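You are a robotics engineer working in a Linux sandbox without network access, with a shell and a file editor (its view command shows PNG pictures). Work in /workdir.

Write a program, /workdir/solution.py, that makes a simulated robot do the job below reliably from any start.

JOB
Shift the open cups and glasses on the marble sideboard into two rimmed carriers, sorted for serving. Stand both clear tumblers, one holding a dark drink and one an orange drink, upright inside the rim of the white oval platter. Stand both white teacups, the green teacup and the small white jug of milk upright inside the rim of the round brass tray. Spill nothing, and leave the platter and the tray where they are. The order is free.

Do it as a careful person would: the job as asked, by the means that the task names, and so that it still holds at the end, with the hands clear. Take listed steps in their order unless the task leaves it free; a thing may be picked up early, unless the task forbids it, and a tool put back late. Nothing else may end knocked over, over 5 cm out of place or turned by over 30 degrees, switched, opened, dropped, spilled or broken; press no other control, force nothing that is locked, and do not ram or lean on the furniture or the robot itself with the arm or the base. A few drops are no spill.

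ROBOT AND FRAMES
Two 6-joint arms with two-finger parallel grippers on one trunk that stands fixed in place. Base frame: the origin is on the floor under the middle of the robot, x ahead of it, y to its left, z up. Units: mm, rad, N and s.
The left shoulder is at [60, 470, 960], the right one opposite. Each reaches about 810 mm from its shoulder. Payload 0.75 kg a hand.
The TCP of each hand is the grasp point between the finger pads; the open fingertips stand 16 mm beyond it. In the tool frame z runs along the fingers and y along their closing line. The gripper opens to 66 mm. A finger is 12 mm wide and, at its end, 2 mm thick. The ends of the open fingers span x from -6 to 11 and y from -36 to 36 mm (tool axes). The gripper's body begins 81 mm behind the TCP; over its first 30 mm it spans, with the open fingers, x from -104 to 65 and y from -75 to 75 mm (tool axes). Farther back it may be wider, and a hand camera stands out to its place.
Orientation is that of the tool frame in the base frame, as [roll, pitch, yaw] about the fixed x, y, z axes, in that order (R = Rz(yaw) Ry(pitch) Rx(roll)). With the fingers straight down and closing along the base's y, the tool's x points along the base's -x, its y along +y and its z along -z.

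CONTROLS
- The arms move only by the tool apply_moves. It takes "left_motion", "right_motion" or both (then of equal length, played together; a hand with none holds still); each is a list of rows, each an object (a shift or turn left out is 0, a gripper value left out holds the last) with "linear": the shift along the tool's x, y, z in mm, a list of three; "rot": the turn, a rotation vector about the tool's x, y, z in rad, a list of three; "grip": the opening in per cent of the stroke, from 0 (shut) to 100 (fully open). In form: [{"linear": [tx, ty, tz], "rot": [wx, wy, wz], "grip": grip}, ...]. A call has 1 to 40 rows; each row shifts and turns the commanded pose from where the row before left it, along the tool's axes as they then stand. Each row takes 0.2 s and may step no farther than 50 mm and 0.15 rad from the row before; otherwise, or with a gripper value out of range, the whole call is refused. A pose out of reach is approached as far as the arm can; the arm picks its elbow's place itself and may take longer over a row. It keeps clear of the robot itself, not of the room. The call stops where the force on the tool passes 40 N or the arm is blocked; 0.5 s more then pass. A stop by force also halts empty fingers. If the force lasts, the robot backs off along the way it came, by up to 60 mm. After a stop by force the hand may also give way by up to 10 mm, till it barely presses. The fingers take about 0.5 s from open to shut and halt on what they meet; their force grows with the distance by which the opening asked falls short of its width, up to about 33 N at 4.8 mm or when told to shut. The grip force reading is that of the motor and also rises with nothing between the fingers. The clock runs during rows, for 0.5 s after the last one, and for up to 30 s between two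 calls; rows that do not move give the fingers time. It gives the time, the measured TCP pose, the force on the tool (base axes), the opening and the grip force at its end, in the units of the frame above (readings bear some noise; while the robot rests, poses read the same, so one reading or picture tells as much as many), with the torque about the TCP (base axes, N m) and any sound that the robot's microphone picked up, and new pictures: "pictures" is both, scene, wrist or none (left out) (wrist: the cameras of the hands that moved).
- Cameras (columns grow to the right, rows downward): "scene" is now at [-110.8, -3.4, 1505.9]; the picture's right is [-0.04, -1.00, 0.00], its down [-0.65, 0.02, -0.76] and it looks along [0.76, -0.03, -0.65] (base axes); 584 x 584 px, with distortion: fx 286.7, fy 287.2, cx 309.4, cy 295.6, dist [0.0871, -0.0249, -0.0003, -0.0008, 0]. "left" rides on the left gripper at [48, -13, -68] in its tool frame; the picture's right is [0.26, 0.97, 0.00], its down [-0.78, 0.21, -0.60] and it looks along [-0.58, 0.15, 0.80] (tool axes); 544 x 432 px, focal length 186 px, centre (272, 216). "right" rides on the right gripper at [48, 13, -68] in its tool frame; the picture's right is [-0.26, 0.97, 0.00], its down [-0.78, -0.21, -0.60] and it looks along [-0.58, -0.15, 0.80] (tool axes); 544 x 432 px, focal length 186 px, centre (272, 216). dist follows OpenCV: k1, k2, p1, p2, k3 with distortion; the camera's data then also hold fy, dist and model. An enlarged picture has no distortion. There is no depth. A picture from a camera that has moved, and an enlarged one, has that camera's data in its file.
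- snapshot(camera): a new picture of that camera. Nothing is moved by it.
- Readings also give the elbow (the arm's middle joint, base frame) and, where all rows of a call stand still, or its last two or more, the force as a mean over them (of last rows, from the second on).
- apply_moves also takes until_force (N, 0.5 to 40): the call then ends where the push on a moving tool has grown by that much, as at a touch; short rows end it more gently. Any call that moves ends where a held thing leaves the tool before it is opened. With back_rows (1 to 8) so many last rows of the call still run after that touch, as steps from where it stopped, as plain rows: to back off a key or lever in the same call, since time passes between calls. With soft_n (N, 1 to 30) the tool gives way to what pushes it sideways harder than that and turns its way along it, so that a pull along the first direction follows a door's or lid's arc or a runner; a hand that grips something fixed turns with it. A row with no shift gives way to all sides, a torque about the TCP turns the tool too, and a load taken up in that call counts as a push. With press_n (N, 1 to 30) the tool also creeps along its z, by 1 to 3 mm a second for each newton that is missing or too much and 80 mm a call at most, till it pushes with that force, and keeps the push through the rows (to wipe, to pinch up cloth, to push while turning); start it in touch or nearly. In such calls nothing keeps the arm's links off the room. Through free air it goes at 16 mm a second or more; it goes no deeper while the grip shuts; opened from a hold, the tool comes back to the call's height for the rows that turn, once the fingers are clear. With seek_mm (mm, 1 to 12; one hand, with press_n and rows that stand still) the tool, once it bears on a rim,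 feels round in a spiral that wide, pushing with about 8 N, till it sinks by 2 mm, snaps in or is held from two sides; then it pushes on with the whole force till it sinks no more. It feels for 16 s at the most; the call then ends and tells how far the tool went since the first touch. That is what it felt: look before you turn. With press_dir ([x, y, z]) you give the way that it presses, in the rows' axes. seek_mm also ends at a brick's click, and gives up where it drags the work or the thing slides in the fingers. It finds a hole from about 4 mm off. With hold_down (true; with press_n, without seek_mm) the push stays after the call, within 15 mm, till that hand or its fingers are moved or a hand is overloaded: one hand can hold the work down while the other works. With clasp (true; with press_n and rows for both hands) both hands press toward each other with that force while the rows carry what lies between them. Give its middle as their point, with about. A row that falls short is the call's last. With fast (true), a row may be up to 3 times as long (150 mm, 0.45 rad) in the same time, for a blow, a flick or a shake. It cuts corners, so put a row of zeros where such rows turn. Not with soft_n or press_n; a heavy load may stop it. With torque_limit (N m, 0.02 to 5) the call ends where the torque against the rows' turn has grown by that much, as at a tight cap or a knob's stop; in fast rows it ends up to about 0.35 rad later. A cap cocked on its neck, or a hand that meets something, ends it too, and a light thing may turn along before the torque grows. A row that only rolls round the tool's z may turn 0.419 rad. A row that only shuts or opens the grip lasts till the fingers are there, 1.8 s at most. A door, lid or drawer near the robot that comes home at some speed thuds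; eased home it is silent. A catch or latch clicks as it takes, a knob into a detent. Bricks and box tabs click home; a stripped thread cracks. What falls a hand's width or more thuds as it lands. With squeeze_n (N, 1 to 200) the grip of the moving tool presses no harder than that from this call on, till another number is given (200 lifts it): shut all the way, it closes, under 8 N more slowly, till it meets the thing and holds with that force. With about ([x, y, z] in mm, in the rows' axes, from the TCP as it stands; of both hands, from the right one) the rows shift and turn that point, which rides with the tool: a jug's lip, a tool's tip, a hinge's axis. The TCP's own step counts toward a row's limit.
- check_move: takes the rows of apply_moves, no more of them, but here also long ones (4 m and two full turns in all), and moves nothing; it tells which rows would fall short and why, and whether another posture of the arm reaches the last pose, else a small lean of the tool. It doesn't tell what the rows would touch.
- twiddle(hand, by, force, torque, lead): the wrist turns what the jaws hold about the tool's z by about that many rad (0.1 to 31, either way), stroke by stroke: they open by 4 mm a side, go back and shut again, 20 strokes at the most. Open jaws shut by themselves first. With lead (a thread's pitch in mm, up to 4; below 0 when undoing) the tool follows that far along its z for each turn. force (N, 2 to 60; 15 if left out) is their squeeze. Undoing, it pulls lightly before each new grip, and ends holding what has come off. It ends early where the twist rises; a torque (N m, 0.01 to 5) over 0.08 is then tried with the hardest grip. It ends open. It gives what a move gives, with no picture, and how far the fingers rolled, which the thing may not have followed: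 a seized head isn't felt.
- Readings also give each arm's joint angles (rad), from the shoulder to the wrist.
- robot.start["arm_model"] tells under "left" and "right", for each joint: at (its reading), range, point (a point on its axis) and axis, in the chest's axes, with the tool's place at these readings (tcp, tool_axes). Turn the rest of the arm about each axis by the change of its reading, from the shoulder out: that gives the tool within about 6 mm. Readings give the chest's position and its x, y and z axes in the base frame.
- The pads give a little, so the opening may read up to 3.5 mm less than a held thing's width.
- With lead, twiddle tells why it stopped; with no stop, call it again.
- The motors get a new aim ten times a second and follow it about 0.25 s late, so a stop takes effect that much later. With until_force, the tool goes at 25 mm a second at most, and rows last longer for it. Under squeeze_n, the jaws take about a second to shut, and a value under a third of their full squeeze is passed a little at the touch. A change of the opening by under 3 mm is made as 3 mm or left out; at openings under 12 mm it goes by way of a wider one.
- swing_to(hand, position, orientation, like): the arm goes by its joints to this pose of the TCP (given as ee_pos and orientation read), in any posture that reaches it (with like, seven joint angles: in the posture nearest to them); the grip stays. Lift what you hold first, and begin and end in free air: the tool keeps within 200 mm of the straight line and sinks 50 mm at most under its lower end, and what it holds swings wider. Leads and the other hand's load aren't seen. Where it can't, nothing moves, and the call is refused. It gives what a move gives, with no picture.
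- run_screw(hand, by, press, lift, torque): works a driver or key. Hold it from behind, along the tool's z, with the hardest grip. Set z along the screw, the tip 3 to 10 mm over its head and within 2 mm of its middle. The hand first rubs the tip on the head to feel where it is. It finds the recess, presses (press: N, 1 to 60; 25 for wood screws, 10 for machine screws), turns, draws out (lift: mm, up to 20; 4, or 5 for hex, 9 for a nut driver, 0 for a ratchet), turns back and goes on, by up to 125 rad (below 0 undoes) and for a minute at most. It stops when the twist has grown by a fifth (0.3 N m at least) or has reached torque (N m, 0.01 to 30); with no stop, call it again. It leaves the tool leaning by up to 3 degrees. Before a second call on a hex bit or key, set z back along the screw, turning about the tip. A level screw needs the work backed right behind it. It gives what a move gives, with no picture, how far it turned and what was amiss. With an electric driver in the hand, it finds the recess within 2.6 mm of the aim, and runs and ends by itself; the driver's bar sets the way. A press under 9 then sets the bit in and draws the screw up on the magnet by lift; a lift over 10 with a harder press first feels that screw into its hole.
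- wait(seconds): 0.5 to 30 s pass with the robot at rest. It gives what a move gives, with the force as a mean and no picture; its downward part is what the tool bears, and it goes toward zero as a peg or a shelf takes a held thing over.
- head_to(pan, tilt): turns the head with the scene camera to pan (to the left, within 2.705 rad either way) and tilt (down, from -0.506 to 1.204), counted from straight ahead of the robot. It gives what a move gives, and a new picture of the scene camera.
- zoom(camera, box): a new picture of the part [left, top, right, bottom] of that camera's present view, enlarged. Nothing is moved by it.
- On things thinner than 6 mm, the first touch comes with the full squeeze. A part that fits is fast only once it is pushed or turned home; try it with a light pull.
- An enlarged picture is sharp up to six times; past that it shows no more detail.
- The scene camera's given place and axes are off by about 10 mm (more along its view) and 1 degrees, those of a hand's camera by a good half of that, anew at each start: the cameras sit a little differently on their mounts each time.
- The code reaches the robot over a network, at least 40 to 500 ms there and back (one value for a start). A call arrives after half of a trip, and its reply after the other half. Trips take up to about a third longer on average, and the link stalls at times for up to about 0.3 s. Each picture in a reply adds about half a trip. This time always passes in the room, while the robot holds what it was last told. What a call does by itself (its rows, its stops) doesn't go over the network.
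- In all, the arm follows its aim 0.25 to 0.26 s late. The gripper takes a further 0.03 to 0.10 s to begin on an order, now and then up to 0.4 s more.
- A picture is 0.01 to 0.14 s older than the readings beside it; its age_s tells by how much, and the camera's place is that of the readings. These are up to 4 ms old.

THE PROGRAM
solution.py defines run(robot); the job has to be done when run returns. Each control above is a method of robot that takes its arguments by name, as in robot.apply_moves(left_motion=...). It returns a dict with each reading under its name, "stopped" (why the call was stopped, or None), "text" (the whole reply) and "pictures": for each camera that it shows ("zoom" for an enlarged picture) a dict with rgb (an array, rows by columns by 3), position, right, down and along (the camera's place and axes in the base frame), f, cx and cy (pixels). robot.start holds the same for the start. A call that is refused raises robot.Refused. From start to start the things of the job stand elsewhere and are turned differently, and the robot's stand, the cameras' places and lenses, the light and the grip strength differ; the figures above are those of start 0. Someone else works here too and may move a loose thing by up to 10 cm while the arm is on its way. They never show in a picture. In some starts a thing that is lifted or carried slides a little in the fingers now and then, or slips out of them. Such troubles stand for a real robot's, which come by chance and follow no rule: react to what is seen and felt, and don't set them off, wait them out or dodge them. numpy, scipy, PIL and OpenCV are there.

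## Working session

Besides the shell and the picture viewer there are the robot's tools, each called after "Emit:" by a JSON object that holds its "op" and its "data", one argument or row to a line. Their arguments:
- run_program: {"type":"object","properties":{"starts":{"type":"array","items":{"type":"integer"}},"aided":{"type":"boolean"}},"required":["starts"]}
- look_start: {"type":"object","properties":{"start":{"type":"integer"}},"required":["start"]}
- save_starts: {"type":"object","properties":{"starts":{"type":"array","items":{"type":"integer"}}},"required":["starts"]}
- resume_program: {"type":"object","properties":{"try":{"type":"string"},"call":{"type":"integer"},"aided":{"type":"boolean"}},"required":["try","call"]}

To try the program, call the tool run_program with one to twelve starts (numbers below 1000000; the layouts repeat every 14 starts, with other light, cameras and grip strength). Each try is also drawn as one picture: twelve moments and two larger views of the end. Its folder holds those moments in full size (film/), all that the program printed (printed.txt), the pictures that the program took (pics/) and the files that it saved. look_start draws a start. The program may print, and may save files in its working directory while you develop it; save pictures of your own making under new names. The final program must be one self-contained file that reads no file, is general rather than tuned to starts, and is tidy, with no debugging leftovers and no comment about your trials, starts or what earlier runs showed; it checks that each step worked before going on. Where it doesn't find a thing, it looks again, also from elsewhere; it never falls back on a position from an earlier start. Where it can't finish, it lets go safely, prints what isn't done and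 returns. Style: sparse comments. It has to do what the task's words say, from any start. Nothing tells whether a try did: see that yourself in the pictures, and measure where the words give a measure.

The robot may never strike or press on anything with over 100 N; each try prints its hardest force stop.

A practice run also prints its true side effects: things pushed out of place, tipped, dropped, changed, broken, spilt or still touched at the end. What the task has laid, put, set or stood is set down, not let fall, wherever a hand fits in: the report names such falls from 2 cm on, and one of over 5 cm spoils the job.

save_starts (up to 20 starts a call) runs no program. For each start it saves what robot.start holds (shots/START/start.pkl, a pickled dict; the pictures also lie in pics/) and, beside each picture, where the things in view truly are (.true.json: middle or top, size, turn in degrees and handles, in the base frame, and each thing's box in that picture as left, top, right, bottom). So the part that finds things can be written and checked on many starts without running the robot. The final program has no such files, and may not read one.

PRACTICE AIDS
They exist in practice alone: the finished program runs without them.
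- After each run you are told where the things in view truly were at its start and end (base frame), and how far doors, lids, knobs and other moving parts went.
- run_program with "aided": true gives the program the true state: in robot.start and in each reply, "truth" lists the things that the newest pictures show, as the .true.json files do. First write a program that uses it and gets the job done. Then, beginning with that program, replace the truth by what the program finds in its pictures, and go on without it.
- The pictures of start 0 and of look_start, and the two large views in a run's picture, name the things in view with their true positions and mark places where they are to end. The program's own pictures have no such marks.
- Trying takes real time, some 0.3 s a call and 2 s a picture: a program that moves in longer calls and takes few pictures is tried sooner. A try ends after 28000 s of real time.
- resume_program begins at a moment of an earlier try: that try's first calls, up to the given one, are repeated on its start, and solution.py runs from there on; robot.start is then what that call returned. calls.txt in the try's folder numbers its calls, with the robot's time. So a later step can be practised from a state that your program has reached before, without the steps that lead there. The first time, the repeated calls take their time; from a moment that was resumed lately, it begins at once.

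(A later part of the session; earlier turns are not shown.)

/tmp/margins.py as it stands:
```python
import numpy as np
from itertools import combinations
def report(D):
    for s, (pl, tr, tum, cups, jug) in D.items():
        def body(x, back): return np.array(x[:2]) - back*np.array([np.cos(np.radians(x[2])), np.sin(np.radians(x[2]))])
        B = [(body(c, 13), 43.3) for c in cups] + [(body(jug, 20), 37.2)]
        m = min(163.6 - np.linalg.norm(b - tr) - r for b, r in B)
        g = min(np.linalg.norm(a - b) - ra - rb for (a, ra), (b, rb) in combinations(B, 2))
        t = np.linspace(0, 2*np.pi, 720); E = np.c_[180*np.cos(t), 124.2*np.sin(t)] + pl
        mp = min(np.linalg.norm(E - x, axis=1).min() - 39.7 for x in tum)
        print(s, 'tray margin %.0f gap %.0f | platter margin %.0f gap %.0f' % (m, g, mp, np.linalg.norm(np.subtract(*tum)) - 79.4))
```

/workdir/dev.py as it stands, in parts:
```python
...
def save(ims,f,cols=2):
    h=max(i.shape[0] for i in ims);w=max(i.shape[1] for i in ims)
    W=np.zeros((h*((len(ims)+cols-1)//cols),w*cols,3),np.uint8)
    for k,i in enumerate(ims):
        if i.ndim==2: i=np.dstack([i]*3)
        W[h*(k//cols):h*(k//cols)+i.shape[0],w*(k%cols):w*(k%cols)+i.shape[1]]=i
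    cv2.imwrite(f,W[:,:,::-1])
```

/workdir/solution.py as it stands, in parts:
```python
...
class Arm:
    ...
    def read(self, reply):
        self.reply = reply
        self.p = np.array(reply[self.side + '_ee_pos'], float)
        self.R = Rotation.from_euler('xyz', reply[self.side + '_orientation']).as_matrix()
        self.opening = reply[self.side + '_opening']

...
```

Emit:
{"op": "run_program", "data": {
  "starts": [100,101,102,103,104,105,106,107,108,109,110,111]
}}

```text
start 100: the program ran to its end; ended at 708 s after 442 calls; force stops 0; side effects: none; picture: runs/024_start100/film.png
truly, at the start (base frame, mm): tumbler middle [570.0, -397.0, 976.0], turned 86.0 degrees; platter top [535.0, -110.0, 936.0], turned 0.0 degrees; tumbler middle [457.0, -359.0, 976.0], turned -122.0 degrees; teacup middle [541.0, -496.0, 961.0], turned -180.0 degrees; brass tray top [520.0, 190.0, 933.0], turned -90.0 degrees; teacup middle [399.0, 458.0, 961.0], turned -134.0 degrees; teacup middle [530.0, 442.0, 961.0], turned 90.0 degrees; milk jug middle [429.0, 651.0, 980.0], turned -16.0 degrees; candle drawer ring middle [352.0, -595.0, 832.0], turned to 0.0 degrees (shut 0.0, open 120.0); brass tray middle [520.0, 190.0, 943.0], turned -90.0 degrees; drawer key middle [365.0, 140.0, 842.0], turned to -0.0 degrees (shut 0.0, open 90.0); silk daisy middle [547.0, 457.0, 1181.0], turned -90.0 degrees; silk marigold middle [570.0, 444.0, 1212.0], turned -90.0 degrees; silk marigold middle [609.0, 408.0, 1205.0], turned -90.0 degrees; silk marigold middle [546.0, 509.0, 1181.0], turned -90.0 degrees; silver drawer ring middle [352.0, 435.0, 832.0], turned to 0.0 degrees (shut 0.0, open 120.0)
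truly, at the end (base frame, mm): tumbler middle [492.0, -109.0, 982.0], turned 107.0 degrees; tumbler middle [587.0, -112.0, 982.0], turned -115.0 degrees; teacup middle [474.0, 107.0, 965.0], turned -171.0 degrees; teacup middle [605.0, 152.0, 965.0], turned 177.0 degrees; teacup middle [574.0, 281.0, 965.0], turned 16.0 degrees; milk jug middle [443.0, 216.0, 984.0], turned -50.0 degrees; candle drawer ring middle [352.0, -595.0, 832.0], turned to 0.0 degrees (shut 0.0, open 120.0); silk marigold middle [551.0, 581.0, 1183.0], turned -90.0 degrees; silk marigold middle [546.0, 509.0, 1181.0], turned -90.0 degrees; silk marigold middle [545.0, 536.0, 1219.0], turned -90.0 degrees; silk daisy middle [547.0, 457.0, 1181.0], turned -90.0 degrees; silver drawer ring middle [352.0, 435.0, 832.0], turned to 0.0 degrees (shut 0.0, open 120.0); silk marigold middle [583.0, 614.0, 1183.0], turned -90.0 degrees; silk marigold middle [572.0, 587.0, 1217.0], turned -90.0 degrees; linen drawer ring middle [352.0, 895.0, 832.0], turned to 0.0 degrees (shut 0.0, open 120.0)
truly, parts that move: candle drawer ring turns from 0 (shut) to 120 (open) degrees: 0 at the start, 0 to 0 on the way, 0 at the end; drawer key turns from 0 (shut) to 90 (open) degrees: -0 at the start, -0 to -0 on the way, -0 at the end; silver drawer ring turns from 0 (shut) to 120 (open) degrees: 0 at the start, 0 to 0 on the way, 0 at the end; linen drawer ring turns from 0 (shut) to 120 (open) degrees: 0 at the start, 0 to 0 on the way, 0 at the end; silver drawer slides from 0 (shut) to 400 (open) mm: 0 at the start, 0 to 0 on the way, 0 at the end; candle drawer slides from 0 (shut) to 400 (open) mm: 0 at the start, 0 to 0 on the way, 0 at the end
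Trouble: the tumbler has slid in the fingers.
All six vessels stand on their carriers.

start 101: the program ran to its end; ended at 648 s after 433 calls; force stops 0; side effects: none; picture: runs/024_start101/film.png
truly, at the start (base frame, mm): tumbler middle [590.0, -451.0, 976.0], turned 153.0 degrees; platter top [535.0, -160.0, 936.0], turned 0.0 degrees; tumbler middle [447.0, -347.0, 976.0], turned -172.0 degrees; teacup middle [397.0, -566.0, 961.0], turned -143.0 degrees; brass tray top [520.0, 140.0, 933.0], turned -90.0 degrees; teacup middle [403.0, 421.0, 961.0], turned 55.0 degrees; teacup middle [530.0, 392.0, 961.0], turned 90.0 degrees; milk jug middle [501.0, 656.0, 980.0], turned 46.0 degrees; candle drawer ring middle [352.0, -645.0, 832.0], turned to 0.0 degrees (shut 0.0, open 120.0); drawer key middle [365.0, 90.0, 842.0], turned to -0.0 degrees (shut 0.0, open 90.0); brass tray middle [520.0, 140.0, 943.0], turned -90.0 degrees; silk daisy middle [547.0, 407.0, 1181.0], turned -90.0 degrees; silk marigold middle [588.0, 369.0, 1181.0], turned -90.0 degrees; silk marigold middle [570.0, 394.0, 1212.0], turned -90.0 degrees; silk marigold middle [609.0, 358.0, 1205.0], turned -90.0 degrees; silk marigold middle [546.0, 459.0, 1181.0], turned -90.0 degrees
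truly, at the end (base frame, mm): tumbler middle [490.0, -158.0, 982.0], turned -161.0 degrees; platter top [535.0, -160.0, 936.0], turned 0.0 degrees; tumbler middle [588.0, -157.0, 982.0], turned -155.0 degrees; teacup middle [462.0, 57.0, 965.0], turned -177.0 degrees; brass tray top [520.0, 140.0, 933.0], turned -90.0 degrees; teacup middle [622.0, 122.0, 965.0], turned 53.0 degrees; teacup middle [573.0, 238.0, 965.0], turned 13.0 degrees; milk jug middle [457.0, 182.0, 984.0], turned -12.0 degrees; candle drawer ring middle [352.0, -645.0, 832.0], turned to 0.0 degrees (shut 0.0, open 120.0); silk marigold middle [551.0, 531.0, 1183.0], turned -90.0 degrees; silk marigold middle [546.0, 459.0, 1181.0], turned -90.0 degrees; linen drawer ring middle [352.0, 845.0, 832.0], turned to 0.0 degrees (shut 0.0, open 120.0); silk marigold middle [545.0, 486.0, 1219.0], turned -90.0 degrees; silk marigold middle [583.0, 564.0, 1183.0], turned -90.0 degrees; silk marigold middle [572.0, 537.0, 1217.0], turned -90.0 degrees; silk daisy middle [547.0, 407.0, 1181.0], turned -90.0 degrees
truly, parts that move: candle drawer ring turns from 0 (shut) to 120 (open) degrees: 0 at the start, 0 to 0 on the way, 0 at the end; drawer key turns from 0 (shut) to 90 (open) degrees: -0 at the start, -0 to -0 on the way, -0 at the end; linen drawer ring turns from 0 (shut) to 120 (open) degrees: 0 at the start, 0 to 0 on the way, 0 at the end; silver drawer ring turns from 0 (shut) to 120 (open) degrees: 0 at the start, 0 to 0 on the way, 0 at the end; silver drawer slides from 0 (shut) to 400 (open) mm: 0 at the start, 0 to 0 on the way, 0 at the end; candle drawer slides from 0 (shut) to 400 (open) mm: 0 at the start, 0 to 0 on the way, 0 at the end; linen drawer slides from 0 (shut) to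 400 (open) mm: 0 at the start, 0 to 0 on the way, 0 at the end
Trouble: the handle of the milk jug points elsewhere.
Trouble: the milk jug has slid in the fingers.
All six vessels stand on their carriers.

start 102: the program ran to its end; ended at 661 s after 397 calls; force stops 0; side effects: none; picture: runs/024_start102/film.png
truly, at the start (base frame, mm): tumbler middle [555.0, -324.0, 976.0], turned 42.0 degrees; platter top [535.0, -110.0, 936.0], turned 0.0 degrees; tumbler middle [410.0, -290.0, 976.0], turned -90.0 degrees; teacup middle [394.0, -406.0, 961.0], turned -95.0 degrees; brass tray top [520.0, 190.0, 933.0], turned -90.0 degrees; teacup middle [379.0, 436.0, 961.0], turned -89.0 degrees; teacup middle [530.0, 442.0, 961.0], turned 90.0 degrees; milk jug middle [464.0, 651.0, 980.0], turned -172.0 degrees; candle drawer ring middle [352.0, -595.0, 832.0], turned to 0.0 degrees (shut 0.0, open 120.0); brass tray middle [520.0, 190.0, 943.0], turned -90.0 degrees; drawer key middle [365.0, 140.0, 842.0], turned to -0.0 degrees (shut 0.0, open 90.0); silk daisy middle [547.0, 457.0, 1181.0], turned -90.0 degrees; silk marigold middle [570.0, 444.0, 1212.0], turned -90.0 degrees; silk marigold middle [609.0, 408.0, 1205.0], turned -90.0 degrees; silk marigold middle [546.0, 509.0, 1181.0], turned -90.0 degrees; candle drawer middle [584.0, -595.0, 818.0], slid to 0.0 (shut 0.0, open 400.0)
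truly, at the end (base frame, mm): tumbler middle [480.0, -111.0, 982.0], turned 57.0 degrees; tumbler middle [577.0, -107.0, 982.0], turned -38.0 degrees; teacup middle [481.0, 109.0, 965.0], turned 14.0 degrees; brass tray top [520.0, 190.0, 933.0], turned -90.0 degrees; teacup middle [602.0, 136.0, 965.0], turned -122.0 degrees; teacup middle [566.0, 277.0, 965.0], turned 24.0 degrees; milk jug middle [431.0, 251.0, 984.0], turned 111.0 degrees; candle drawer ring middle [352.0, -595.0, 832.0], turned to 0.0 degrees (shut 0.0, open 120.0); silk marigold middle [551.0, 581.0, 1183.0], turned -90.0 degrees; silk marigold middle [546.0, 509.0, 1181.0], turned -90.0 degrees; silk marigold middle [545.0, 536.0, 1219.0], turned -90.0 degrees; silver drawer ring middle [352.0, 435.0, 832.0], turned to 0.0 degrees (shut 0.0, open 120.0); silk daisy middle [547.0, 457.0, 1181.0], turned -90.0 degrees; silk marigold middle [583.0, 614.0, 1183.0], turned -90.0 degrees; silk marigold middle [572.0, 587.0, 1217.0], turned -90.0 degrees; linen drawer ring middle [352.0, 895.0, 832.0], turned to 0.0 degrees (shut 0.0, open 120.0)
truly, parts that move: candle drawer ring turns from 0 (shut) to 120 (open) degrees: 0 at the start, 0 to 0 on the way, 0 at the end; drawer key turns from 0 (shut) to 90 (open) degrees: -0 at the start, -0 to -0 on the way, -0 at the end; candle drawer slides from 0 (shut) to 400 (open) mm: 0 at the start, 0 to 0 on the way, 0 at the end; silver drawer ring turns from 0 (shut) to 120 (open) degrees: 0 at the start, 0 to 0 on the way, 0 at the end; linen drawer ring turns from 0 (shut) to 120 (open) degrees: 0 at the start, 0 to 0 on the way, 0 at the end; silver drawer slides from 0 (shut) to 400 (open) mm: 0 at the start, 0 to 0 on the way, 0 at the end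; silver drawer ring turns from 0 (shut) to 120 (open) degrees: 0 at the start, 0 to 0 on the way, 0 at the end; silver drawer ring turns from 0 (shut) to 120 (open) degrees: 0 at the start, 0 to 0 on the way, 0 at the end
All six vessels stand on their carriers.

start 103: the program ran to its end; ended at 657 s after 400 calls; force stops 0; side effects: none; picture: runs/024_start103/film.png
truly, at the start (base frame, mm): tumbler middle [519.0, -414.0, 976.0], turned 161.0 degrees; platter top [535.0, -210.0, 936.0], turned 0.0 degrees; tumbler middle [410.0, -390.0, 976.0], turned -90.0 degrees; teacup middle [547.0, -619.0, 961.0], turned -51.0 degrees; brass tray top [520.0, 90.0, 933.0], turned -90.0 degrees; teacup middle [385.0, 357.0, 961.0], turned 104.0 degrees; teacup middle [530.0, 342.0, 961.0], turned 90.0 degrees; milk jug middle [389.0, 567.0, 980.0], turned 65.0 degrees; drawer key middle [365.0, 40.0, 842.0], turned to -0.0 degrees (shut 0.0, open 90.0); brass tray middle [520.0, 90.0, 943.0], turned -90.0 degrees; silver drawer ring middle [352.0, -235.0, 832.0], turned to 0.0 degrees (shut 0.0, open 120.0); serving platter middle [535.0, -210.0, 944.0], turned 0.0 degrees; silk daisy middle [547.0, 357.0, 1181.0], turned -90.0 degrees; silk marigold middle [588.0, 319.0, 1181.0], turned -90.0 degrees; silk marigold middle [570.0, 344.0, 1212.0], turned -90.0 degrees; silk marigold middle [609.0, 308.0, 1205.0], turned -90.0 degrees
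truly, at the end (base frame, mm): tumbler middle [483.0, -207.0, 982.0], turned 179.0 degrees; tumbler middle [582.0, -210.0, 982.0], turned -78.0 degrees; teacup middle [529.0, 2.0, 965.0], turned 19.0 degrees; teacup middle [611.0, 104.0, 965.0], turned 96.0 degrees; teacup middle [526.0, 183.0, 965.0], turned 10.0 degrees; milk jug middle [434.0, 93.0, 984.0], turned 8.0 degrees; candle drawer ring middle [352.0, -695.0, 832.0], turned to 0.0 degrees (shut 0.0, open 120.0); linen drawer ring middle [352.0, 795.0, 832.0], turned to 0.0 degrees (shut 0.0, open 120.0); silk marigold middle [551.0, 481.0, 1183.0], turned -90.0 degrees; silk marigold middle [546.0, 409.0, 1181.0], turned -90.0 degrees; silk marigold middle [583.0, 514.0, 1183.0], turned -90.0 degrees; silk marigold middle [545.0, 436.0, 1219.0], turned -90.0 degrees; silk marigold middle [572.0, 487.0, 1217.0], turned -90.0 degrees
truly, parts that move: drawer key turns from 0 (shut) to 90 (open) degrees: -0 at the start, -0 to -0 on the way, -0 at the end; silver drawer ring turns from 0 (shut) to 120 (open) degrees: 0 at the start, 0 to 0 on the way, 0 at the end; linen drawer ring turns from 0 (shut) to 120 (open) degrees: 0 at the start, 0 to 0 on the way, 0 at the end; candle drawer ring turns from 0 (shut) to 120 (open) degrees: 0 at the start, 0 to 0 on the way, 0 at the end; candle drawer slides from 0 (shut) to 400 (open) mm: 0 at the start, 0 to 0 on the way, 0 at the end; silver drawer slides from 0 (shut) to 400 (open) mm: 0 at the start, 0 to 0 on the way, 0 at the end
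Trouble: the teacup is 56 mm from where it was.
All six vessels stand on their carriers.

start 104: the program ran to its end; ended at 781 s after 402 calls; force stops 0; side effects: none; picture: runs/024_start104/film.png
truly, at the start (base frame, mm): tumbler middle [566.0, -489.0, 976.0], turned 89.0 degrees; platter top [535.0, -210.0, 936.0], turned 0.0 degrees; tumbler middle [382.0, -408.0, 976.0], turned 175.0 degrees; teacup middle [396.0, -633.0, 961.0], turned 30.0 degrees; brass tray top [520.0, 90.0, 933.0], turned -90.0 degrees; teacup middle [398.0, 332.0, 961.0], turned 29.0 degrees; teacup middle [530.0, 342.0, 961.0], turned 90.0 degrees; milk jug middle [453.0, 531.0, 980.0], turned 90.0 degrees; drawer key middle [365.0, 40.0, 842.0], turned to -0.0 degrees (shut 0.0, open 90.0); candle drawer ring middle [352.0, -695.0, 832.0], turned to 0.0 degrees (shut 0.0, open 120.0); brass tray middle [520.0, 90.0, 943.0], turned -90.0 degrees; silk daisy middle [547.0, 357.0, 1181.0], turned -90.0 degrees; silk marigold middle [588.0, 319.0, 1181.0], turned -90.0 degrees; silk marigold middle [570.0, 344.0, 1212.0], turned -90.0 degrees; silk marigold middle [609.0, 308.0, 1205.0], turned -90.0 degrees; silk marigold middle [546.0, 409.0, 1181.0], turned -90.0 degrees
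truly, at the end (base frame, mm): tumbler middle [487.0, -211.0, 982.0], turned 136.0 degrees; tumbler middle [592.0, -211.0, 982.0], turned -171.0 degrees; teacup middle [520.0, 6.0, 965.0], turned 110.0 degrees; teacup middle [635.0, 99.0, 965.0], turned -41.0 degrees; teacup middle [528.0, 193.0, 965.0], turned 34.0 degrees; milk jug middle [427.0, 106.0, 984.0], turned 82.0 degrees; candle drawer ring middle [352.0, -695.0, 832.0], turned to 0.0 degrees (shut 0.0, open 120.0); linen drawer ring middle [352.0, 795.0, 832.0], turned to 0.0 degrees (shut 0.0, open 120.0); silk marigold middle [551.0, 481.0, 1183.0], turned -90.0 degrees; silk marigold middle [546.0, 409.0, 1181.0], turned -90.0 degrees; silk marigold middle [583.0, 514.0, 1183.0], turned -90.0 degrees; silk marigold middle [545.0, 436.0, 1219.0], turned -90.0 degrees; silk marigold middle [572.0, 487.0, 1217.0], turned -90.0 degrees
truly, parts that move: drawer key turns from 0 (shut) to 90 (open) degrees: -0 at the start, -0 to -0 on the way, -0 at the end; candle drawer ring turns from 0 (shut) to 120 (open) degrees: 0 at the start, 0 to 0 on the way, 0 at the end; silver drawer ring turns from 0 (shut) to 120 (open) degrees: 0 at the start, 0 to 0 on the way, 0 at the end; linen drawer ring turns from 0 (shut) to 120 (open) degrees: 0 at the start, 0 to 0 on the way, 0 at the end; candle drawer slides from 0 (shut) to 400 (open) mm: 0 at the start, 0 to 0 on the way, 0 at the end; silver drawer slides from 0 (shut) to 400 (open) mm: 0 at the start, 0 to 0 on the way, 0 at the end
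All six vessels stand on their carriers.

start 105: the program ran to its end; ended at 589 s after 387 calls; force stops 0; side effects: none; picture: runs/024_start105/film.png
truly, at the start (base frame, mm): tumbler middle [512.0, -317.0, 976.0], turned 104.0 degrees; platter top [435.0, -110.0, 936.0], turned 0.0 degrees; tumbler middle [298.0, -334.0, 976.0], turned -56.0 degrees; teacup middle [310.0, -526.0, 961.0], turned -110.0 degrees; brass tray top [438.0, 196.0, 933.0], turned -179.0 degrees; teacup middle [310.0, 442.0, 961.0], turned 90.0 degrees; teacup middle [430.0, 442.0, 961.0], turned 90.0 degrees; milk jug middle [343.0, 607.0, 980.0], turned -118.0 degrees; serving platter middle [435.0, -110.0, 944.0], turned 0.0 degrees; silk marigold middle [488.0, 419.0, 1181.0], turned -90.0 degrees; silk daisy middle [447.0, 457.0, 1181.0], turned -90.0 degrees; silk marigold middle [470.0, 444.0, 1212.0], turned -90.0 degrees; silk marigold middle [509.0, 408.0, 1205.0], turned -90.0 degrees; brass tray middle [438.0, 196.0, 943.0], turned -179.0 degrees; silk daisy middle [544.0, 412.0, 1183.0], turned -90.0 degrees; silver drawer ring middle [252.0, -135.0, 832.0], turned to 0.0 degrees (shut 0.0, open 120.0)
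truly, at the end (base frame, mm): tumbler middle [386.0, -107.0, 982.0], turned 125.0 degrees; tumbler middle [487.0, -110.0, 982.0], turned -49.0 degrees; teacup middle [416.0, 108.0, 965.0], turned 12.0 degrees; brass tray top [438.0, 196.0, 933.0], turned -179.0 degrees; teacup middle [534.0, 169.0, 965.0], turned 79.0 degrees; teacup middle [494.0, 292.0, 965.0], turned 21.0 degrees; milk jug middle [335.0, 235.0, 984.0], turned -152.0 degrees; silk marigold middle [451.0, 581.0, 1183.0], turned -90.0 degrees; silk marigold middle [446.0, 509.0, 1181.0], turned -90.0 degrees; silk marigold middle [445.0, 536.0, 1219.0], turned -90.0 degrees; silk marigold middle [483.0, 614.0, 1183.0], turned -90.0 degrees; silk daisy middle [447.0, 457.0, 1181.0], turned -90.0 degrees; silk marigold middle [472.0, 587.0, 1217.0], turned -90.0 degrees; silver drawer ring middle [252.0, 435.0, 832.0], turned to 0.0 degrees (shut 0.0, open 120.0); silk marigold middle [467.0, 485.0, 1241.0], turned -90.0 degrees; silk marigold middle [470.0, 444.0, 1212.0], turned -90.0 degrees
truly, parts that move: silver drawer ring turns from 0 (shut) to 120 (open) degrees: 0 at the start, 0 to 0 on the way, 0 at the end; candle drawer ring turns from 0 (shut) to 120 (open) degrees: 0 at the start, 0 to 0 on the way, 0 at the end; drawer key turns from 0 (shut) to 90 (open) degrees: -0 at the start, -0 to -0 on the way, -0 at the end; silver drawer slides from 0 (shut) to 400 (open) mm: 0 at the start, 0 to 0 on the way, 0 at the end; candle drawer slides from 0 (shut) to 400 (open) mm: 0 at the start, 0 to 0 on the way, 0 at the end; silver drawer ring turns from 0 (shut) to 120 (open) degrees: 0 at the start, 0 to 0 on the way, 0 at the end; silver drawer ring turns from 0 (shut) to 120 (open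) degrees: 0 at the start, 0 to 0 on the way, 0 at the end
All six vessels stand on their carriers.

start 106: the program ran to its end; ended at 571 s after 405 calls; force stops 0; side effects: none; picture: runs/024_start106/film.png
truly, at the start (base frame, mm): tumbler middle [516.0, -344.0, 976.0], turned 93.0 degrees; platter top [535.0, -110.0, 936.0], turned 0.0 degrees; tumbler middle [385.0, -336.0, 976.0], turned -88.0 degrees; teacup middle [467.0, -498.0, 961.0], turned 38.0 degrees; brass tray top [520.0, 190.0, 933.0], turned -90.0 degrees; teacup middle [410.0, 442.0, 961.0], turned 90.0 degrees; teacup middle [530.0, 442.0, 961.0], turned 90.0 degrees; milk jug middle [529.0, 707.0, 980.0], turned 4.0 degrees; brass tray middle [520.0, 190.0, 943.0], turned -90.0 degrees; drawer key middle [365.0, 140.0, 842.0], turned to -0.0 degrees (shut 0.0, open 90.0); silk daisy middle [547.0, 457.0, 1181.0], turned -90.0 degrees; silk marigold middle [588.0, 419.0, 1181.0], turned -90.0 degrees; candle drawer ring middle [352.0, -595.0, 832.0], turned to 0.0 degrees (shut 0.0, open 120.0); silk marigold middle [570.0, 444.0, 1212.0], turned -90.0 degrees; silk marigold middle [609.0, 408.0, 1205.0], turned -90.0 degrees; silk marigold middle [684.0, -377.0, 1182.0], turned -90.0 degrees
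truly, at the end (base frame, mm): tumbler middle [480.0, -107.0, 982.0], turned 115.0 degrees; platter top [535.0, -110.0, 936.0], turned 0.0 degrees; tumbler middle [584.0, -112.0, 982.0], turned -69.0 degrees; teacup middle [472.0, 111.0, 965.0], turned 139.0 degrees; brass tray top [520.0, 190.0, 933.0], turned -90.0 degrees; teacup middle [616.0, 158.0, 965.0], turned 55.0 degrees; teacup middle [571.0, 278.0, 965.0], turned 8.0 degrees; milk jug middle [447.0, 217.0, 984.0], turned -34.0 degrees; candle drawer ring middle [352.0, -595.0, 832.0], turned to 0.0 degrees (shut 0.0, open 120.0); silk marigold middle [551.0, 581.0, 1183.0], turned -90.0 degrees; silk marigold middle [546.0, 509.0, 1181.0], turned -90.0 degrees; silk marigold middle [545.0, 536.0, 1219.0], turned -90.0 degrees; silk daisy middle [547.0, 457.0, 1181.0], turned -90.0 degrees; silver drawer ring middle [352.0, 435.0, 832.0], turned to 0.0 degrees (shut 0.0, open 120.0); silk marigold middle [572.0, 587.0, 1217.0], turned -90.0 degrees; silk marigold middle [583.0, 614.0, 1183.0], turned -90.0 degrees
truly, parts that move: drawer key turns from 0 (shut) to 90 (open) degrees: -0 at the start, -0 to -0 on the way, -0 at the end; candle drawer ring turns from 0 (shut) to 120 (open) degrees: 0 at the start, 0 to 0 on the way, 0 at the end; silver drawer ring turns from 0 (shut) to 120 (open) degrees: 0 at the start, 0 to 0 on the way, 0 at the end; silver drawer slides from 0 (shut) to 400 (open) mm: 0 at the start, 0 to 0 on the way, 0 at the end; candle drawer slides from 0 (shut) to 400 (open) mm: 0 at the start, 0 to 0 on the way, 0 at the end; linen drawer ring turns from 0 (shut) to 120 (open) degrees: 0 at the start, 0 to 0 on the way, 0 at the end; linen drawer slides from 0 (shut) to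 400 (open) mm: 0 at the start, 0 to 0 on the way, 0 at the end
All six vessels stand on their carriers.

start 107: the program ran to its end; ended at 629 s after 407 calls; force stops 0; side effects: none; picture: runs/024_start107/film.png
truly, at the start (base frame, mm): tumbler middle [534.0, -350.0, 976.0], turned 98.0 degrees; platter top [485.0, -160.0, 936.0], turned 0.0 degrees; tumbler middle [358.0, -350.0, 976.0], turned -156.0 degrees; teacup middle [511.0, -552.0, 961.0], turned -84.0 degrees; brass tray top [470.0, 140.0, 933.0], turned -90.0 degrees; teacup middle [349.0, 397.0, 961.0], turned -145.0 degrees; teacup middle [480.0, 392.0, 961.0], turned 90.0 degrees; milk jug middle [354.0, 616.0, 980.0], turned 95.0 degrees; brass tray middle [470.0, 140.0, 943.0], turned -90.0 degrees; candle drawer ring middle [302.0, -645.0, 832.0], turned to 0.0 degrees (shut 0.0, open 120.0); drawer key middle [315.0, 90.0, 842.0], turned to -0.0 degrees (shut 0.0, open 90.0); silk daisy middle [497.0, 407.0, 1181.0], turned -90.0 degrees; silk marigold middle [538.0, 369.0, 1181.0], turned -90.0 degrees; silk marigold middle [520.0, 394.0, 1212.0], turned -90.0 degrees; silk marigold middle [559.0, 358.0, 1205.0], turned -90.0 degrees; silk marigold middle [496.0, 459.0, 1181.0], turned -90.0 degrees
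truly, at the end (base frame, mm): tumbler middle [431.0, -160.0, 982.0], turned 118.0 degrees; tumbler middle [533.0, -160.0, 982.0], turned -144.0 degrees; teacup middle [445.0, 57.0, 965.0], turned 24.0 degrees; brass tray top [470.0, 140.0, 933.0], turned -90.0 degrees; teacup middle [553.0, 118.0, 965.0], turned 155.0 degrees; teacup middle [511.0, 237.0, 965.0], turned 13.0 degrees; milk jug middle [397.0, 173.0, 984.0], turned -3.0 degrees; candle drawer ring middle [302.0, -645.0, 832.0], turned to 0.0 degrees (shut 0.0, open 120.0); silk marigold middle [501.0, 531.0, 1183.0], turned -90.0 degrees; silk marigold middle [496.0, 459.0, 1181.0], turned -90.0 degrees; silk marigold middle [495.0, 486.0, 1219.0], turned -90.0 degrees; silk marigold middle [533.0, 564.0, 1183.0], turned -90.0 degrees; linen drawer ring middle [302.0, 845.0, 832.0], turned to 0.0 degrees (shut 0.0, open 120.0); silk marigold middle [522.0, 537.0, 1217.0], turned -90.0 degrees; silk daisy middle [497.0, 407.0, 1181.0], turned -90.0 degrees; silver drawer ring middle [302.0, 385.0, 832.0], turned to 0.0 degrees (shut 0.0, open 120.0)
truly, parts that move: candle drawer ring turns from 0 (shut) to 120 (open) degrees: 0 at the start, 0 to 0 on the way, 0 at the end; drawer key turns from 0 (shut) to 90 (open) degrees: -0 at the start, -0 to -0 on the way, -0 at the end; linen drawer ring turns from 0 (shut) to 120 (open) degrees: 0 at the start, 0 to 0 on the way, 0 at the end; silver drawer ring turns from 0 (shut) to 120 (open) degrees: 0 at the start, 0 to 0 on the way, 0 at the end; candle drawer slides from 0 (shut) to 400 (open) mm: 0 at the start, 0 to 0 on the way, 0 at the end; silver drawer slides from 0 (shut) to 400 (open) mm: 0 at the start, 0 to 0 on the way, 0 at the end
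Trouble: the teacup is not seen under the fingers.
All six vessels stand on their carriers.

start 108: the program ran to its end; ended at 660 s after 404 calls; force stops 0; side effects: none; picture: runs/024_start108/film.png
truly, at the start (base frame, mm): tumbler middle [614.0, -449.0, 976.0], turned 66.0 degrees; platter top [535.0, -160.0, 936.0], turned 0.0 degrees; tumbler middle [395.0, -346.0, 976.0], turned 100.0 degrees; teacup middle [463.0, -557.0, 961.0], turned -86.0 degrees; brass tray top [520.0, 140.0, 933.0], turned -90.0 degrees; teacup middle [410.0, 392.0, 961.0], turned 90.0 degrees; teacup middle [530.0, 392.0, 961.0], turned 90.0 degrees; milk jug middle [488.0, 622.0, 980.0], turned 79.0 degrees; brass tray middle [520.0, 140.0, 943.0], turned -90.0 degrees; silk daisy middle [547.0, 407.0, 1181.0], turned -90.0 degrees; candle drawer ring middle [352.0, -645.0, 832.0], turned to 0.0 degrees (shut 0.0, open 120.0); drawer key middle [365.0, 90.0, 842.0], turned to -0.0 degrees (shut 0.0, open 90.0); silk marigold middle [588.0, 369.0, 1181.0], turned -90.0 degrees; silk marigold middle [570.0, 394.0, 1212.0], turned -90.0 degrees; silk marigold middle [609.0, 358.0, 1205.0], turned -90.0 degrees; silk marigold middle [546.0, 459.0, 1181.0], turned -90.0 degrees
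truly, at the end (base frame, mm): tumbler middle [490.0, -160.0, 982.0], turned 109.0 degrees; tumbler middle [589.0, -159.0, 982.0], turned 115.0 degrees; teacup middle [505.0, 55.0, 965.0], turned 13.0 degrees; brass tray top [520.0, 140.0, 933.0], turned -90.0 degrees; teacup middle [597.0, 120.0, 965.0], turned 95.0 degrees; teacup middle [567.0, 236.0, 965.0], turned 25.0 degrees; milk jug middle [431.0, 192.0, 984.0], turned 76.0 degrees; candle drawer ring middle [352.0, -645.0, 832.0], turned to 0.0 degrees (shut 0.0, open 120.0); silk marigold middle [551.0, 531.0, 1183.0], turned -90.0 degrees; silk marigold middle [546.0, 459.0, 1181.0], turned -90.0 degrees; linen drawer ring middle [352.0, 845.0, 832.0], turned to 0.0 degrees (shut 0.0, open 120.0); silk marigold middle [545.0, 486.0, 1219.0], turned -90.0 degrees; silk marigold middle [583.0, 564.0, 1183.0], turned -90.0 degrees; silk marigold middle [572.0, 537.0, 1217.0], turned -90.0 degrees; silk daisy middle [547.0, 407.0, 1181.0], turned -90.0 degrees; silver drawer ring middle [352.0, 385.0, 832.0], turned to 0.0 degrees (shut 0.0, open 120.0)
truly, parts that move: candle drawer ring turns from 0 (shut) to 120 (open) degrees: 0 at the start, 0 to 0 on the way, 0 at the end; drawer key turns from 0 (shut) to 90 (open) degrees: -0 at the start, -0 to -0 on the way, -0 at the end; linen drawer ring turns from 0 (shut) to 120 (open) degrees: 0 at the start, 0 to 0 on the way, 0 at the end; silver drawer ring turns from 0 (shut) to 120 (open) degrees: 0 at the start, 0 to 0 on the way, 0 at the end; candle drawer slides from 0 (shut) to 400 (open) mm: 0 at the start, 0 to 0 on the way, 0 at the end; silver drawer slides from 0 (shut) to 400 (open) mm: 0 at the start, 0 to 0 on the way, 0 at the end
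All six vessels stand on their carriers.

start 109: the program ran to its end; ended at 876 s after 444 calls; force stops 0; side effects: none; picture: runs/024_start109/film.png
truly, at the start (base frame, mm): tumbler middle [566.0, -396.0, 976.0], turned 2.0 degrees; platter top [535.0, -160.0, 936.0], turned 0.0 degrees; tumbler middle [424.0, -364.0, 976.0], turned 34.0 degrees; teacup middle [522.0, -522.0, 961.0], turned 84.0 degrees; brass tray top [520.0, 140.0, 933.0], turned -90.0 degrees; teacup middle [396.0, 387.0, 961.0], turned -109.0 degrees; teacup middle [530.0, 392.0, 961.0], turned 90.0 degrees; milk jug middle [435.0, 583.0, 980.0], turned 154.0 degrees; candle drawer ring middle [352.0, -645.0, 832.0], turned to 0.0 degrees (shut 0.0, open 120.0); drawer key middle [365.0, 90.0, 842.0], turned to -0.0 degrees (shut 0.0, open 90.0); brass tray middle [520.0, 140.0, 943.0], turned -90.0 degrees; silk daisy middle [547.0, 407.0, 1181.0], turned -90.0 degrees; silk marigold middle [588.0, 369.0, 1181.0], turned -90.0 degrees; silk marigold middle [570.0, 394.0, 1212.0], turned -90.0 degrees; silk marigold middle [609.0, 358.0, 1205.0], turned -90.0 degrees; silver drawer ring middle [352.0, 385.0, 832.0], turned to 0.0 degrees (shut 0.0, open 120.0)
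truly, at the end (base frame, mm): tumbler middle [480.0, -162.0, 982.0], turned 37.0 degrees; tumbler middle [594.0, -161.0, 982.0], turned 42.0 degrees; teacup middle [482.0, 51.0, 965.0], turned 154.0 degrees; brass tray top [520.0, 139.0, 933.0], turned -90.0 degrees; teacup middle [600.0, 106.0, 965.0], turned -139.0 degrees; teacup middle [546.0, 233.0, 965.0], turned 22.0 degrees; milk jug middle [419.0, 173.0, 984.0], turned 97.0 degrees; candle drawer ring middle [352.0, -645.0, 832.0], turned to 0.0 degrees (shut 0.0, open 120.0); silk marigold middle [551.0, 531.0, 1183.0], turned -90.0 degrees; silk marigold middle [546.0, 459.0, 1181.0], turned -90.0 degrees; linen drawer ring middle [352.0, 845.0, 832.0], turned to 0.0 degrees (shut 0.0, open 120.0); silk marigold middle [545.0, 486.0, 1219.0], turned -90.0 degrees; silk marigold middle [583.0, 564.0, 1183.0], turned -90.0 degrees; silk marigold middle [572.0, 537.0, 1217.0], turned -90.0 degrees; silk daisy middle [547.0, 407.0, 1181.0], turned -90.0 degrees; silver drawer ring middle [352.0, 385.0, 832.0], turned to 0.0 degrees (shut 0.0, open 120.0)
truly, parts that move: candle drawer ring turns from 0 (shut) to 120 (open) degrees: 0 at the start, 0 to 0 on the way, 0 at the end; drawer key turns from 0 (shut) to 90 (open) degrees: -0 at the start, -0 to -0 on the way, -0 at the end; silver drawer ring turns from 0 (shut) to 120 (open) degrees: 0 at the start, 0 to 0 on the way, 0 at the end; linen drawer ring turns from 0 (shut) to 120 (open) degrees: 0 at the start, 0 to 0 on the way, 0 at the end; silver drawer slides from 0 (shut) to 400 (open) mm: 0 at the start, 0 to 0 on the way, 0 at the end; candle drawer slides from 0 (shut) to 400 (open) mm: 0 at the start, 0 to 0 on the way, 0 at the end
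Trouble: the teacup has slid in the fingers.
All six vessels stand on their carriers.

start 110: the program ran to its end; ended at 617 s after 418 calls; force stops 0; side effects: none; picture: runs/024_start110/film.png
truly, at the start (base frame, mm): tumbler middle [449.0, -464.0, 976.0], turned -84.0 degrees; platter top [435.0, -210.0, 936.0], turned 0.0 degrees; tumbler middle [336.0, -440.0, 976.0], turned 143.0 degrees; teacup middle [404.0, -588.0, 961.0], turned -149.0 degrees; brass tray top [420.0, 90.0, 933.0], turned -90.0 degrees; teacup middle [302.0, 349.0, 961.0], turned 149.0 degrees; teacup middle [430.0, 342.0, 961.0], turned 90.0 degrees; milk jug middle [304.0, 576.0, 980.0], turned 100.0 degrees; serving platter middle [435.0, -210.0, 944.0], turned 0.0 degrees; brass tray middle [420.0, 90.0, 943.0], turned -90.0 degrees; silk marigold middle [488.0, 319.0, 1181.0], turned -90.0 degrees; silk daisy middle [447.0, 357.0, 1181.0], turned -90.0 degrees; drawer key middle [265.0, 40.0, 842.0], turned to -0.0 degrees (shut 0.0, open 90.0); silk marigold middle [509.0, 308.0, 1205.0], turned -90.0 degrees; silk marigold middle [470.0, 344.0, 1212.0], turned -90.0 degrees; silver drawer ring middle [252.0, -235.0, 832.0], turned to 0.0 degrees (shut 0.0, open 120.0)
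truly, at the end (base frame, mm): tumbler middle [387.0, -209.0, 982.0], turned -40.0 degrees; platter top [435.0, -210.0, 936.0], turned 0.0 degrees; tumbler middle [487.0, -209.0, 982.0], turned 154.0 degrees; teacup middle [397.0, -12.0, 965.0], turned -142.0 degrees; teacup middle [527.0, 93.0, 965.0], turned 71.0 degrees; teacup middle [455.0, 186.0, 965.0], turned 15.0 degrees; milk jug middle [348.0, 110.0, 984.0], turned -1.0 degrees; silk marigold middle [451.0, 481.0, 1183.0], turned -90.0 degrees; candle drawer ring middle [252.0, -695.0, 832.0], turned to 0.0 degrees (shut 0.0, open 120.0); silk marigold middle [483.0, 514.0, 1183.0], turned -90.0 degrees; silk marigold middle [446.0, 409.0, 1181.0], turned -90.0 degrees; silk marigold middle [472.0, 487.0, 1217.0], turned -90.0 degrees; silk marigold middle [445.0, 436.0, 1219.0], turned -90.0 degrees; silk daisy middle [447.0, 357.0, 1181.0], turned -90.0 degrees; silk marigold middle [517.0, 517.0, 1213.0], turned -90.0 degrees; silk marigold middle [555.0, 520.0, 1184.0], turned -90.0 degrees
truly, parts that move: drawer key turns from 0 (shut) to 90 (open) degrees: -0 at the start, -0 to -0 on the way, -0 at the end; silver drawer ring turns from 0 (shut) to 120 (open) degrees: 0 at the start, 0 to 0 on the way, 0 at the end; linen drawer ring turns from 0 (shut) to 120 (open) degrees: 0 at the start, 0 to 0 on the way, 0 at the end; candle drawer ring turns from 0 (shut) to 120 (open) degrees: 0 at the start, 0 to 0 on the way, 0 at the end; candle drawer slides from 0 (shut) to 400 (open) mm: 0 at the start, 0 to 0 on the way, 0 at the end; silver drawer slides from 0 (shut) to 400 (open) mm: 0 at the start, 0 to 0 on the way, 0 at the end
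Trouble: the tumbler has slid in the fingers.
All six vessels stand on their carriers.

start 111: the program ran to its end; ended at 562 s after 374 calls; force stops 0; side effects: none; picture: runs/024_start111/film.png
truly, at the start (base frame, mm): tumbler middle [526.0, -481.0, 976.0], turned -56.0 degrees; platter top [485.0, -160.0, 936.0], turned 0.0 degrees; tumbler middle [328.0, -352.0, 976.0], turned 76.0 degrees; teacup middle [355.0, -539.0, 961.0], turned 20.0 degrees; brass tray top [470.0, 140.0, 933.0], turned -90.0 degrees; teacup middle [357.0, 466.0, 961.0], turned 91.0 degrees; teacup middle [480.0, 392.0, 961.0], turned 90.0 degrees; milk jug middle [347.0, 598.0, 980.0], turned 93.0 degrees; brass tray middle [470.0, 140.0, 943.0], turned -90.0 degrees; drawer key middle [315.0, 90.0, 842.0], turned to -0.0 degrees (shut 0.0, open 90.0); candle drawer ring middle [302.0, -645.0, 832.0], turned to 0.0 degrees (shut 0.0, open 120.0); silk marigold middle [538.0, 369.0, 1181.0], turned -90.0 degrees; silk daisy middle [497.0, 407.0, 1181.0], turned -90.0 degrees; silk marigold middle [559.0, 358.0, 1205.0], turned -90.0 degrees; silk marigold middle [520.0, 394.0, 1212.0], turned -90.0 degrees; silk daisy middle [594.0, 362.0, 1183.0], turned -90.0 degrees
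truly, at the end (base frame, mm): tumbler middle [441.0, -160.0, 982.0], turned -14.0 degrees; tumbler middle [536.0, -161.0, 982.0], turned 91.0 degrees; teacup middle [445.0, 61.0, 965.0], turned 77.0 degrees; brass tray top [470.0, 140.0, 933.0], turned -90.0 degrees; teacup middle [564.0, 125.0, 965.0], turned 67.0 degrees; teacup middle [528.0, 239.0, 965.0], turned 15.0 degrees; milk jug middle [409.0, 182.0, 984.0], turned -5.0 degrees; candle drawer ring middle [302.0, -645.0, 832.0], turned to 0.0 degrees (shut 0.0, open 120.0); silk marigold middle [501.0, 531.0, 1183.0], turned -90.0 degrees; silk marigold middle [496.0, 459.0, 1181.0], turned -90.0 degrees; silk marigold middle [495.0, 486.0, 1219.0], turned -90.0 degrees; silk marigold middle [533.0, 564.0, 1183.0], turned -90.0 degrees; linen drawer ring middle [302.0, 845.0, 832.0], turned to 0.0 degrees (shut 0.0, open 120.0); silk marigold middle [522.0, 537.0, 1217.0], turned -90.0 degrees; silk daisy middle [497.0, 407.0, 1181.0], turned -90.0 degrees; silver drawer ring middle [302.0, 385.0, 832.0], turned to 0.0 degrees (shut 0.0, open 120.0)
truly, parts that move: drawer key turns from 0 (shut) to 90 (open) degrees: -0 at the start, -0 to -0 on the way, -0 at the end; candle drawer ring turns from 0 (shut) to 120 (open) degrees: 0 at the start, 0 to 0 on the way, 0 at the end; silver drawer ring turns from 0 (shut) to 120 (open) degrees: 0 at the start, 0 to 0 on the way, 0 at the end; linen drawer ring turns from 0 (shut) to 120 (open) degrees: 0 at the start, 0 to 0 on the way, 0 at the end; candle drawer slides from 0 (shut) to 400 (open) mm: 0 at the start, 0 to 0 on the way, 0 at the end; silver drawer slides from 0 (shut) to 400 (open) mm: 0 at the start, 0 to 0 on the way, 0 at the end; silver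 drawer ring turns from 0 (shut) to 120 (open) degrees: 0 at the start, 0 to 0 on the way, 0 at the end; silver drawer ring turns from 0 (shut) to 120 (open) degrees: 0 at the start, 0 to 0 on the way, 0 at the end
All six vessels stand on their carriers.
```

```bash
cd /workdir && cat > /tmp/t.py <<'EOF'
exec(open('/tmp/margins.py').read())
report({
100: ((535,-110),(520,190),[(492,-109),(587,-112)],[(474,107,-171),(605,152,177),(574,281,16)],(443,216,-50)),
101: ((535,-160),(520,140),[(490,-158),(588,-157)],[(462,57,-177),(622,122,53),(573,238,13)],(457,182,-12)),
102: ((535,-110),(520,190),[(480,-111),(577,-107)],[(481,109,14),(602,136,-122),(566,277,24)],(431,251,111)),
103: ((535,-210),(520,90),[(483,-207),(582,-210)],[(529,2,19),(611,104,96),(526,183,10)],(434,93,8)),
104: ((535,-210),(520,90),[(487,-211),(592,-211)],[(520,6,110),(635,99,-41),(528,193,34)],(427,106,82)),
105: ((435,-110),(438,196),[(386,-107),(487,-110)],[(416,108,12),(534,169,79),(494,292,21)],(335,235,-152)),
106: ((535,-110),(520,190),[(480,-107),(584,-112)],[(472,111,139),(616,158,55),(571,278,8)],(447,217,-34)),
107: ((485,-160),(470,140),[(431,-160),(533,-160)],[(445,57,24),(553,118,155),(511,237,13)],(397,173,-3)),
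108: ((535,-160),(520,140),[(490,-160),(589,-159)],[(505,55,13),(597,120,95),(567,236,25)],(431,192,76)),
109: ((535,-160),(520,139),[(480,-162),(594,-161)],[(482,51,154),(600,106,-139),(546,233,22)],(419,173,97)),
110: ((435,-210),(420,90),[(387,-209),(487,-209)],[(397,-12,-142),(527,93,71),(455,186,15)],(348,110,-1)),
111: ((485,-160),(470,140),[(441,-160),(536,-161)],[(445,61,77),(564,125,67),(528,239,15)],(409,182,-5)),
})
import glob
from PIL import Image, ImageDraw
out = Image.new('RGB', (4*400, 3*300))
for k, s in enumerate(range(100, 112)):
    f = sorted(glob.glob(f'runs/024_start{s}/film/*.png'))[-1]
    im = Image.open(f).convert('RGB'); w, h = im.size
    c = im.crop((int(w*0.46), int(h*0.33), int(w*0.98), int(h*0.72))).resize((400, 300), Image.LANCZOS)
    ImageDraw.Draw(c).text((4, 4), str(s), fill=(255, 255, 0))
    out.paste(c, (k % 4 * 400, k // 4 * 300))
out.save('/tmp/ends024.png'); print(im.size)
EOF
python3 - < /tmp/t.py; md5sum solution.py runs/024_start100/solution.py
```

```text
100 tray margin 15 gap 51 | platter margin 72 gap 16
101 tray margin 17 gap 48 | platter margin 71 gap 19
102 tray margin 22 gap 42 | platter margin 72 gap 18
103 tray margin 21 gap 47 | platter margin 71 gap 20
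104 tray margin 14 gap 47 | platter margin 71 gap 26
105 tray margin 19 gap 51 | platter margin 73 gap 22
106 tray margin 22 gap 48 | platter margin 70 gap 25
107 tray margin 22 gap 52 | platter margin 73 gap 23
108 tray margin 23 gap 33 | platter margin 72 gap 20
109 tray margin 23 gap 49 | platter margin 70 gap 35
110 tray margin 17 gap 43 | platter margin 73 gap 21
111 tray margin 14 gap 43 | platter margin 74 gap 16
(640, 400)
fadecc5cd7737bb2d03c8bc2f5a62bbd  solution.py
fadecc5cd7737bb2d03c8bc2f5a62bbd  runs/024_start100/solution.py
```

View /tmp/ends024.png

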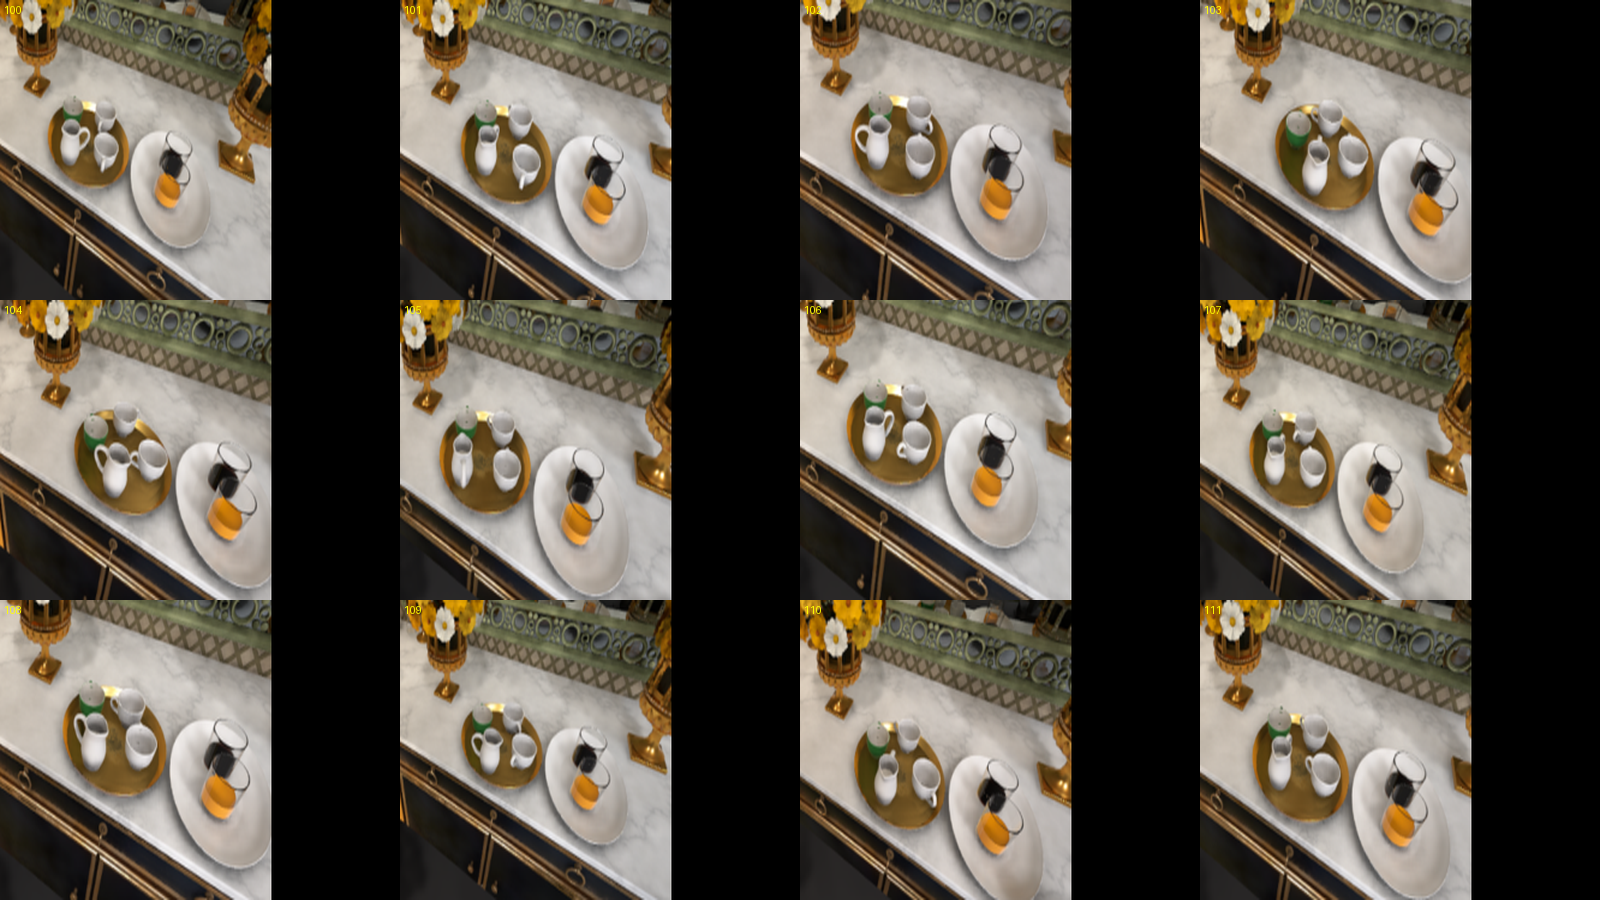

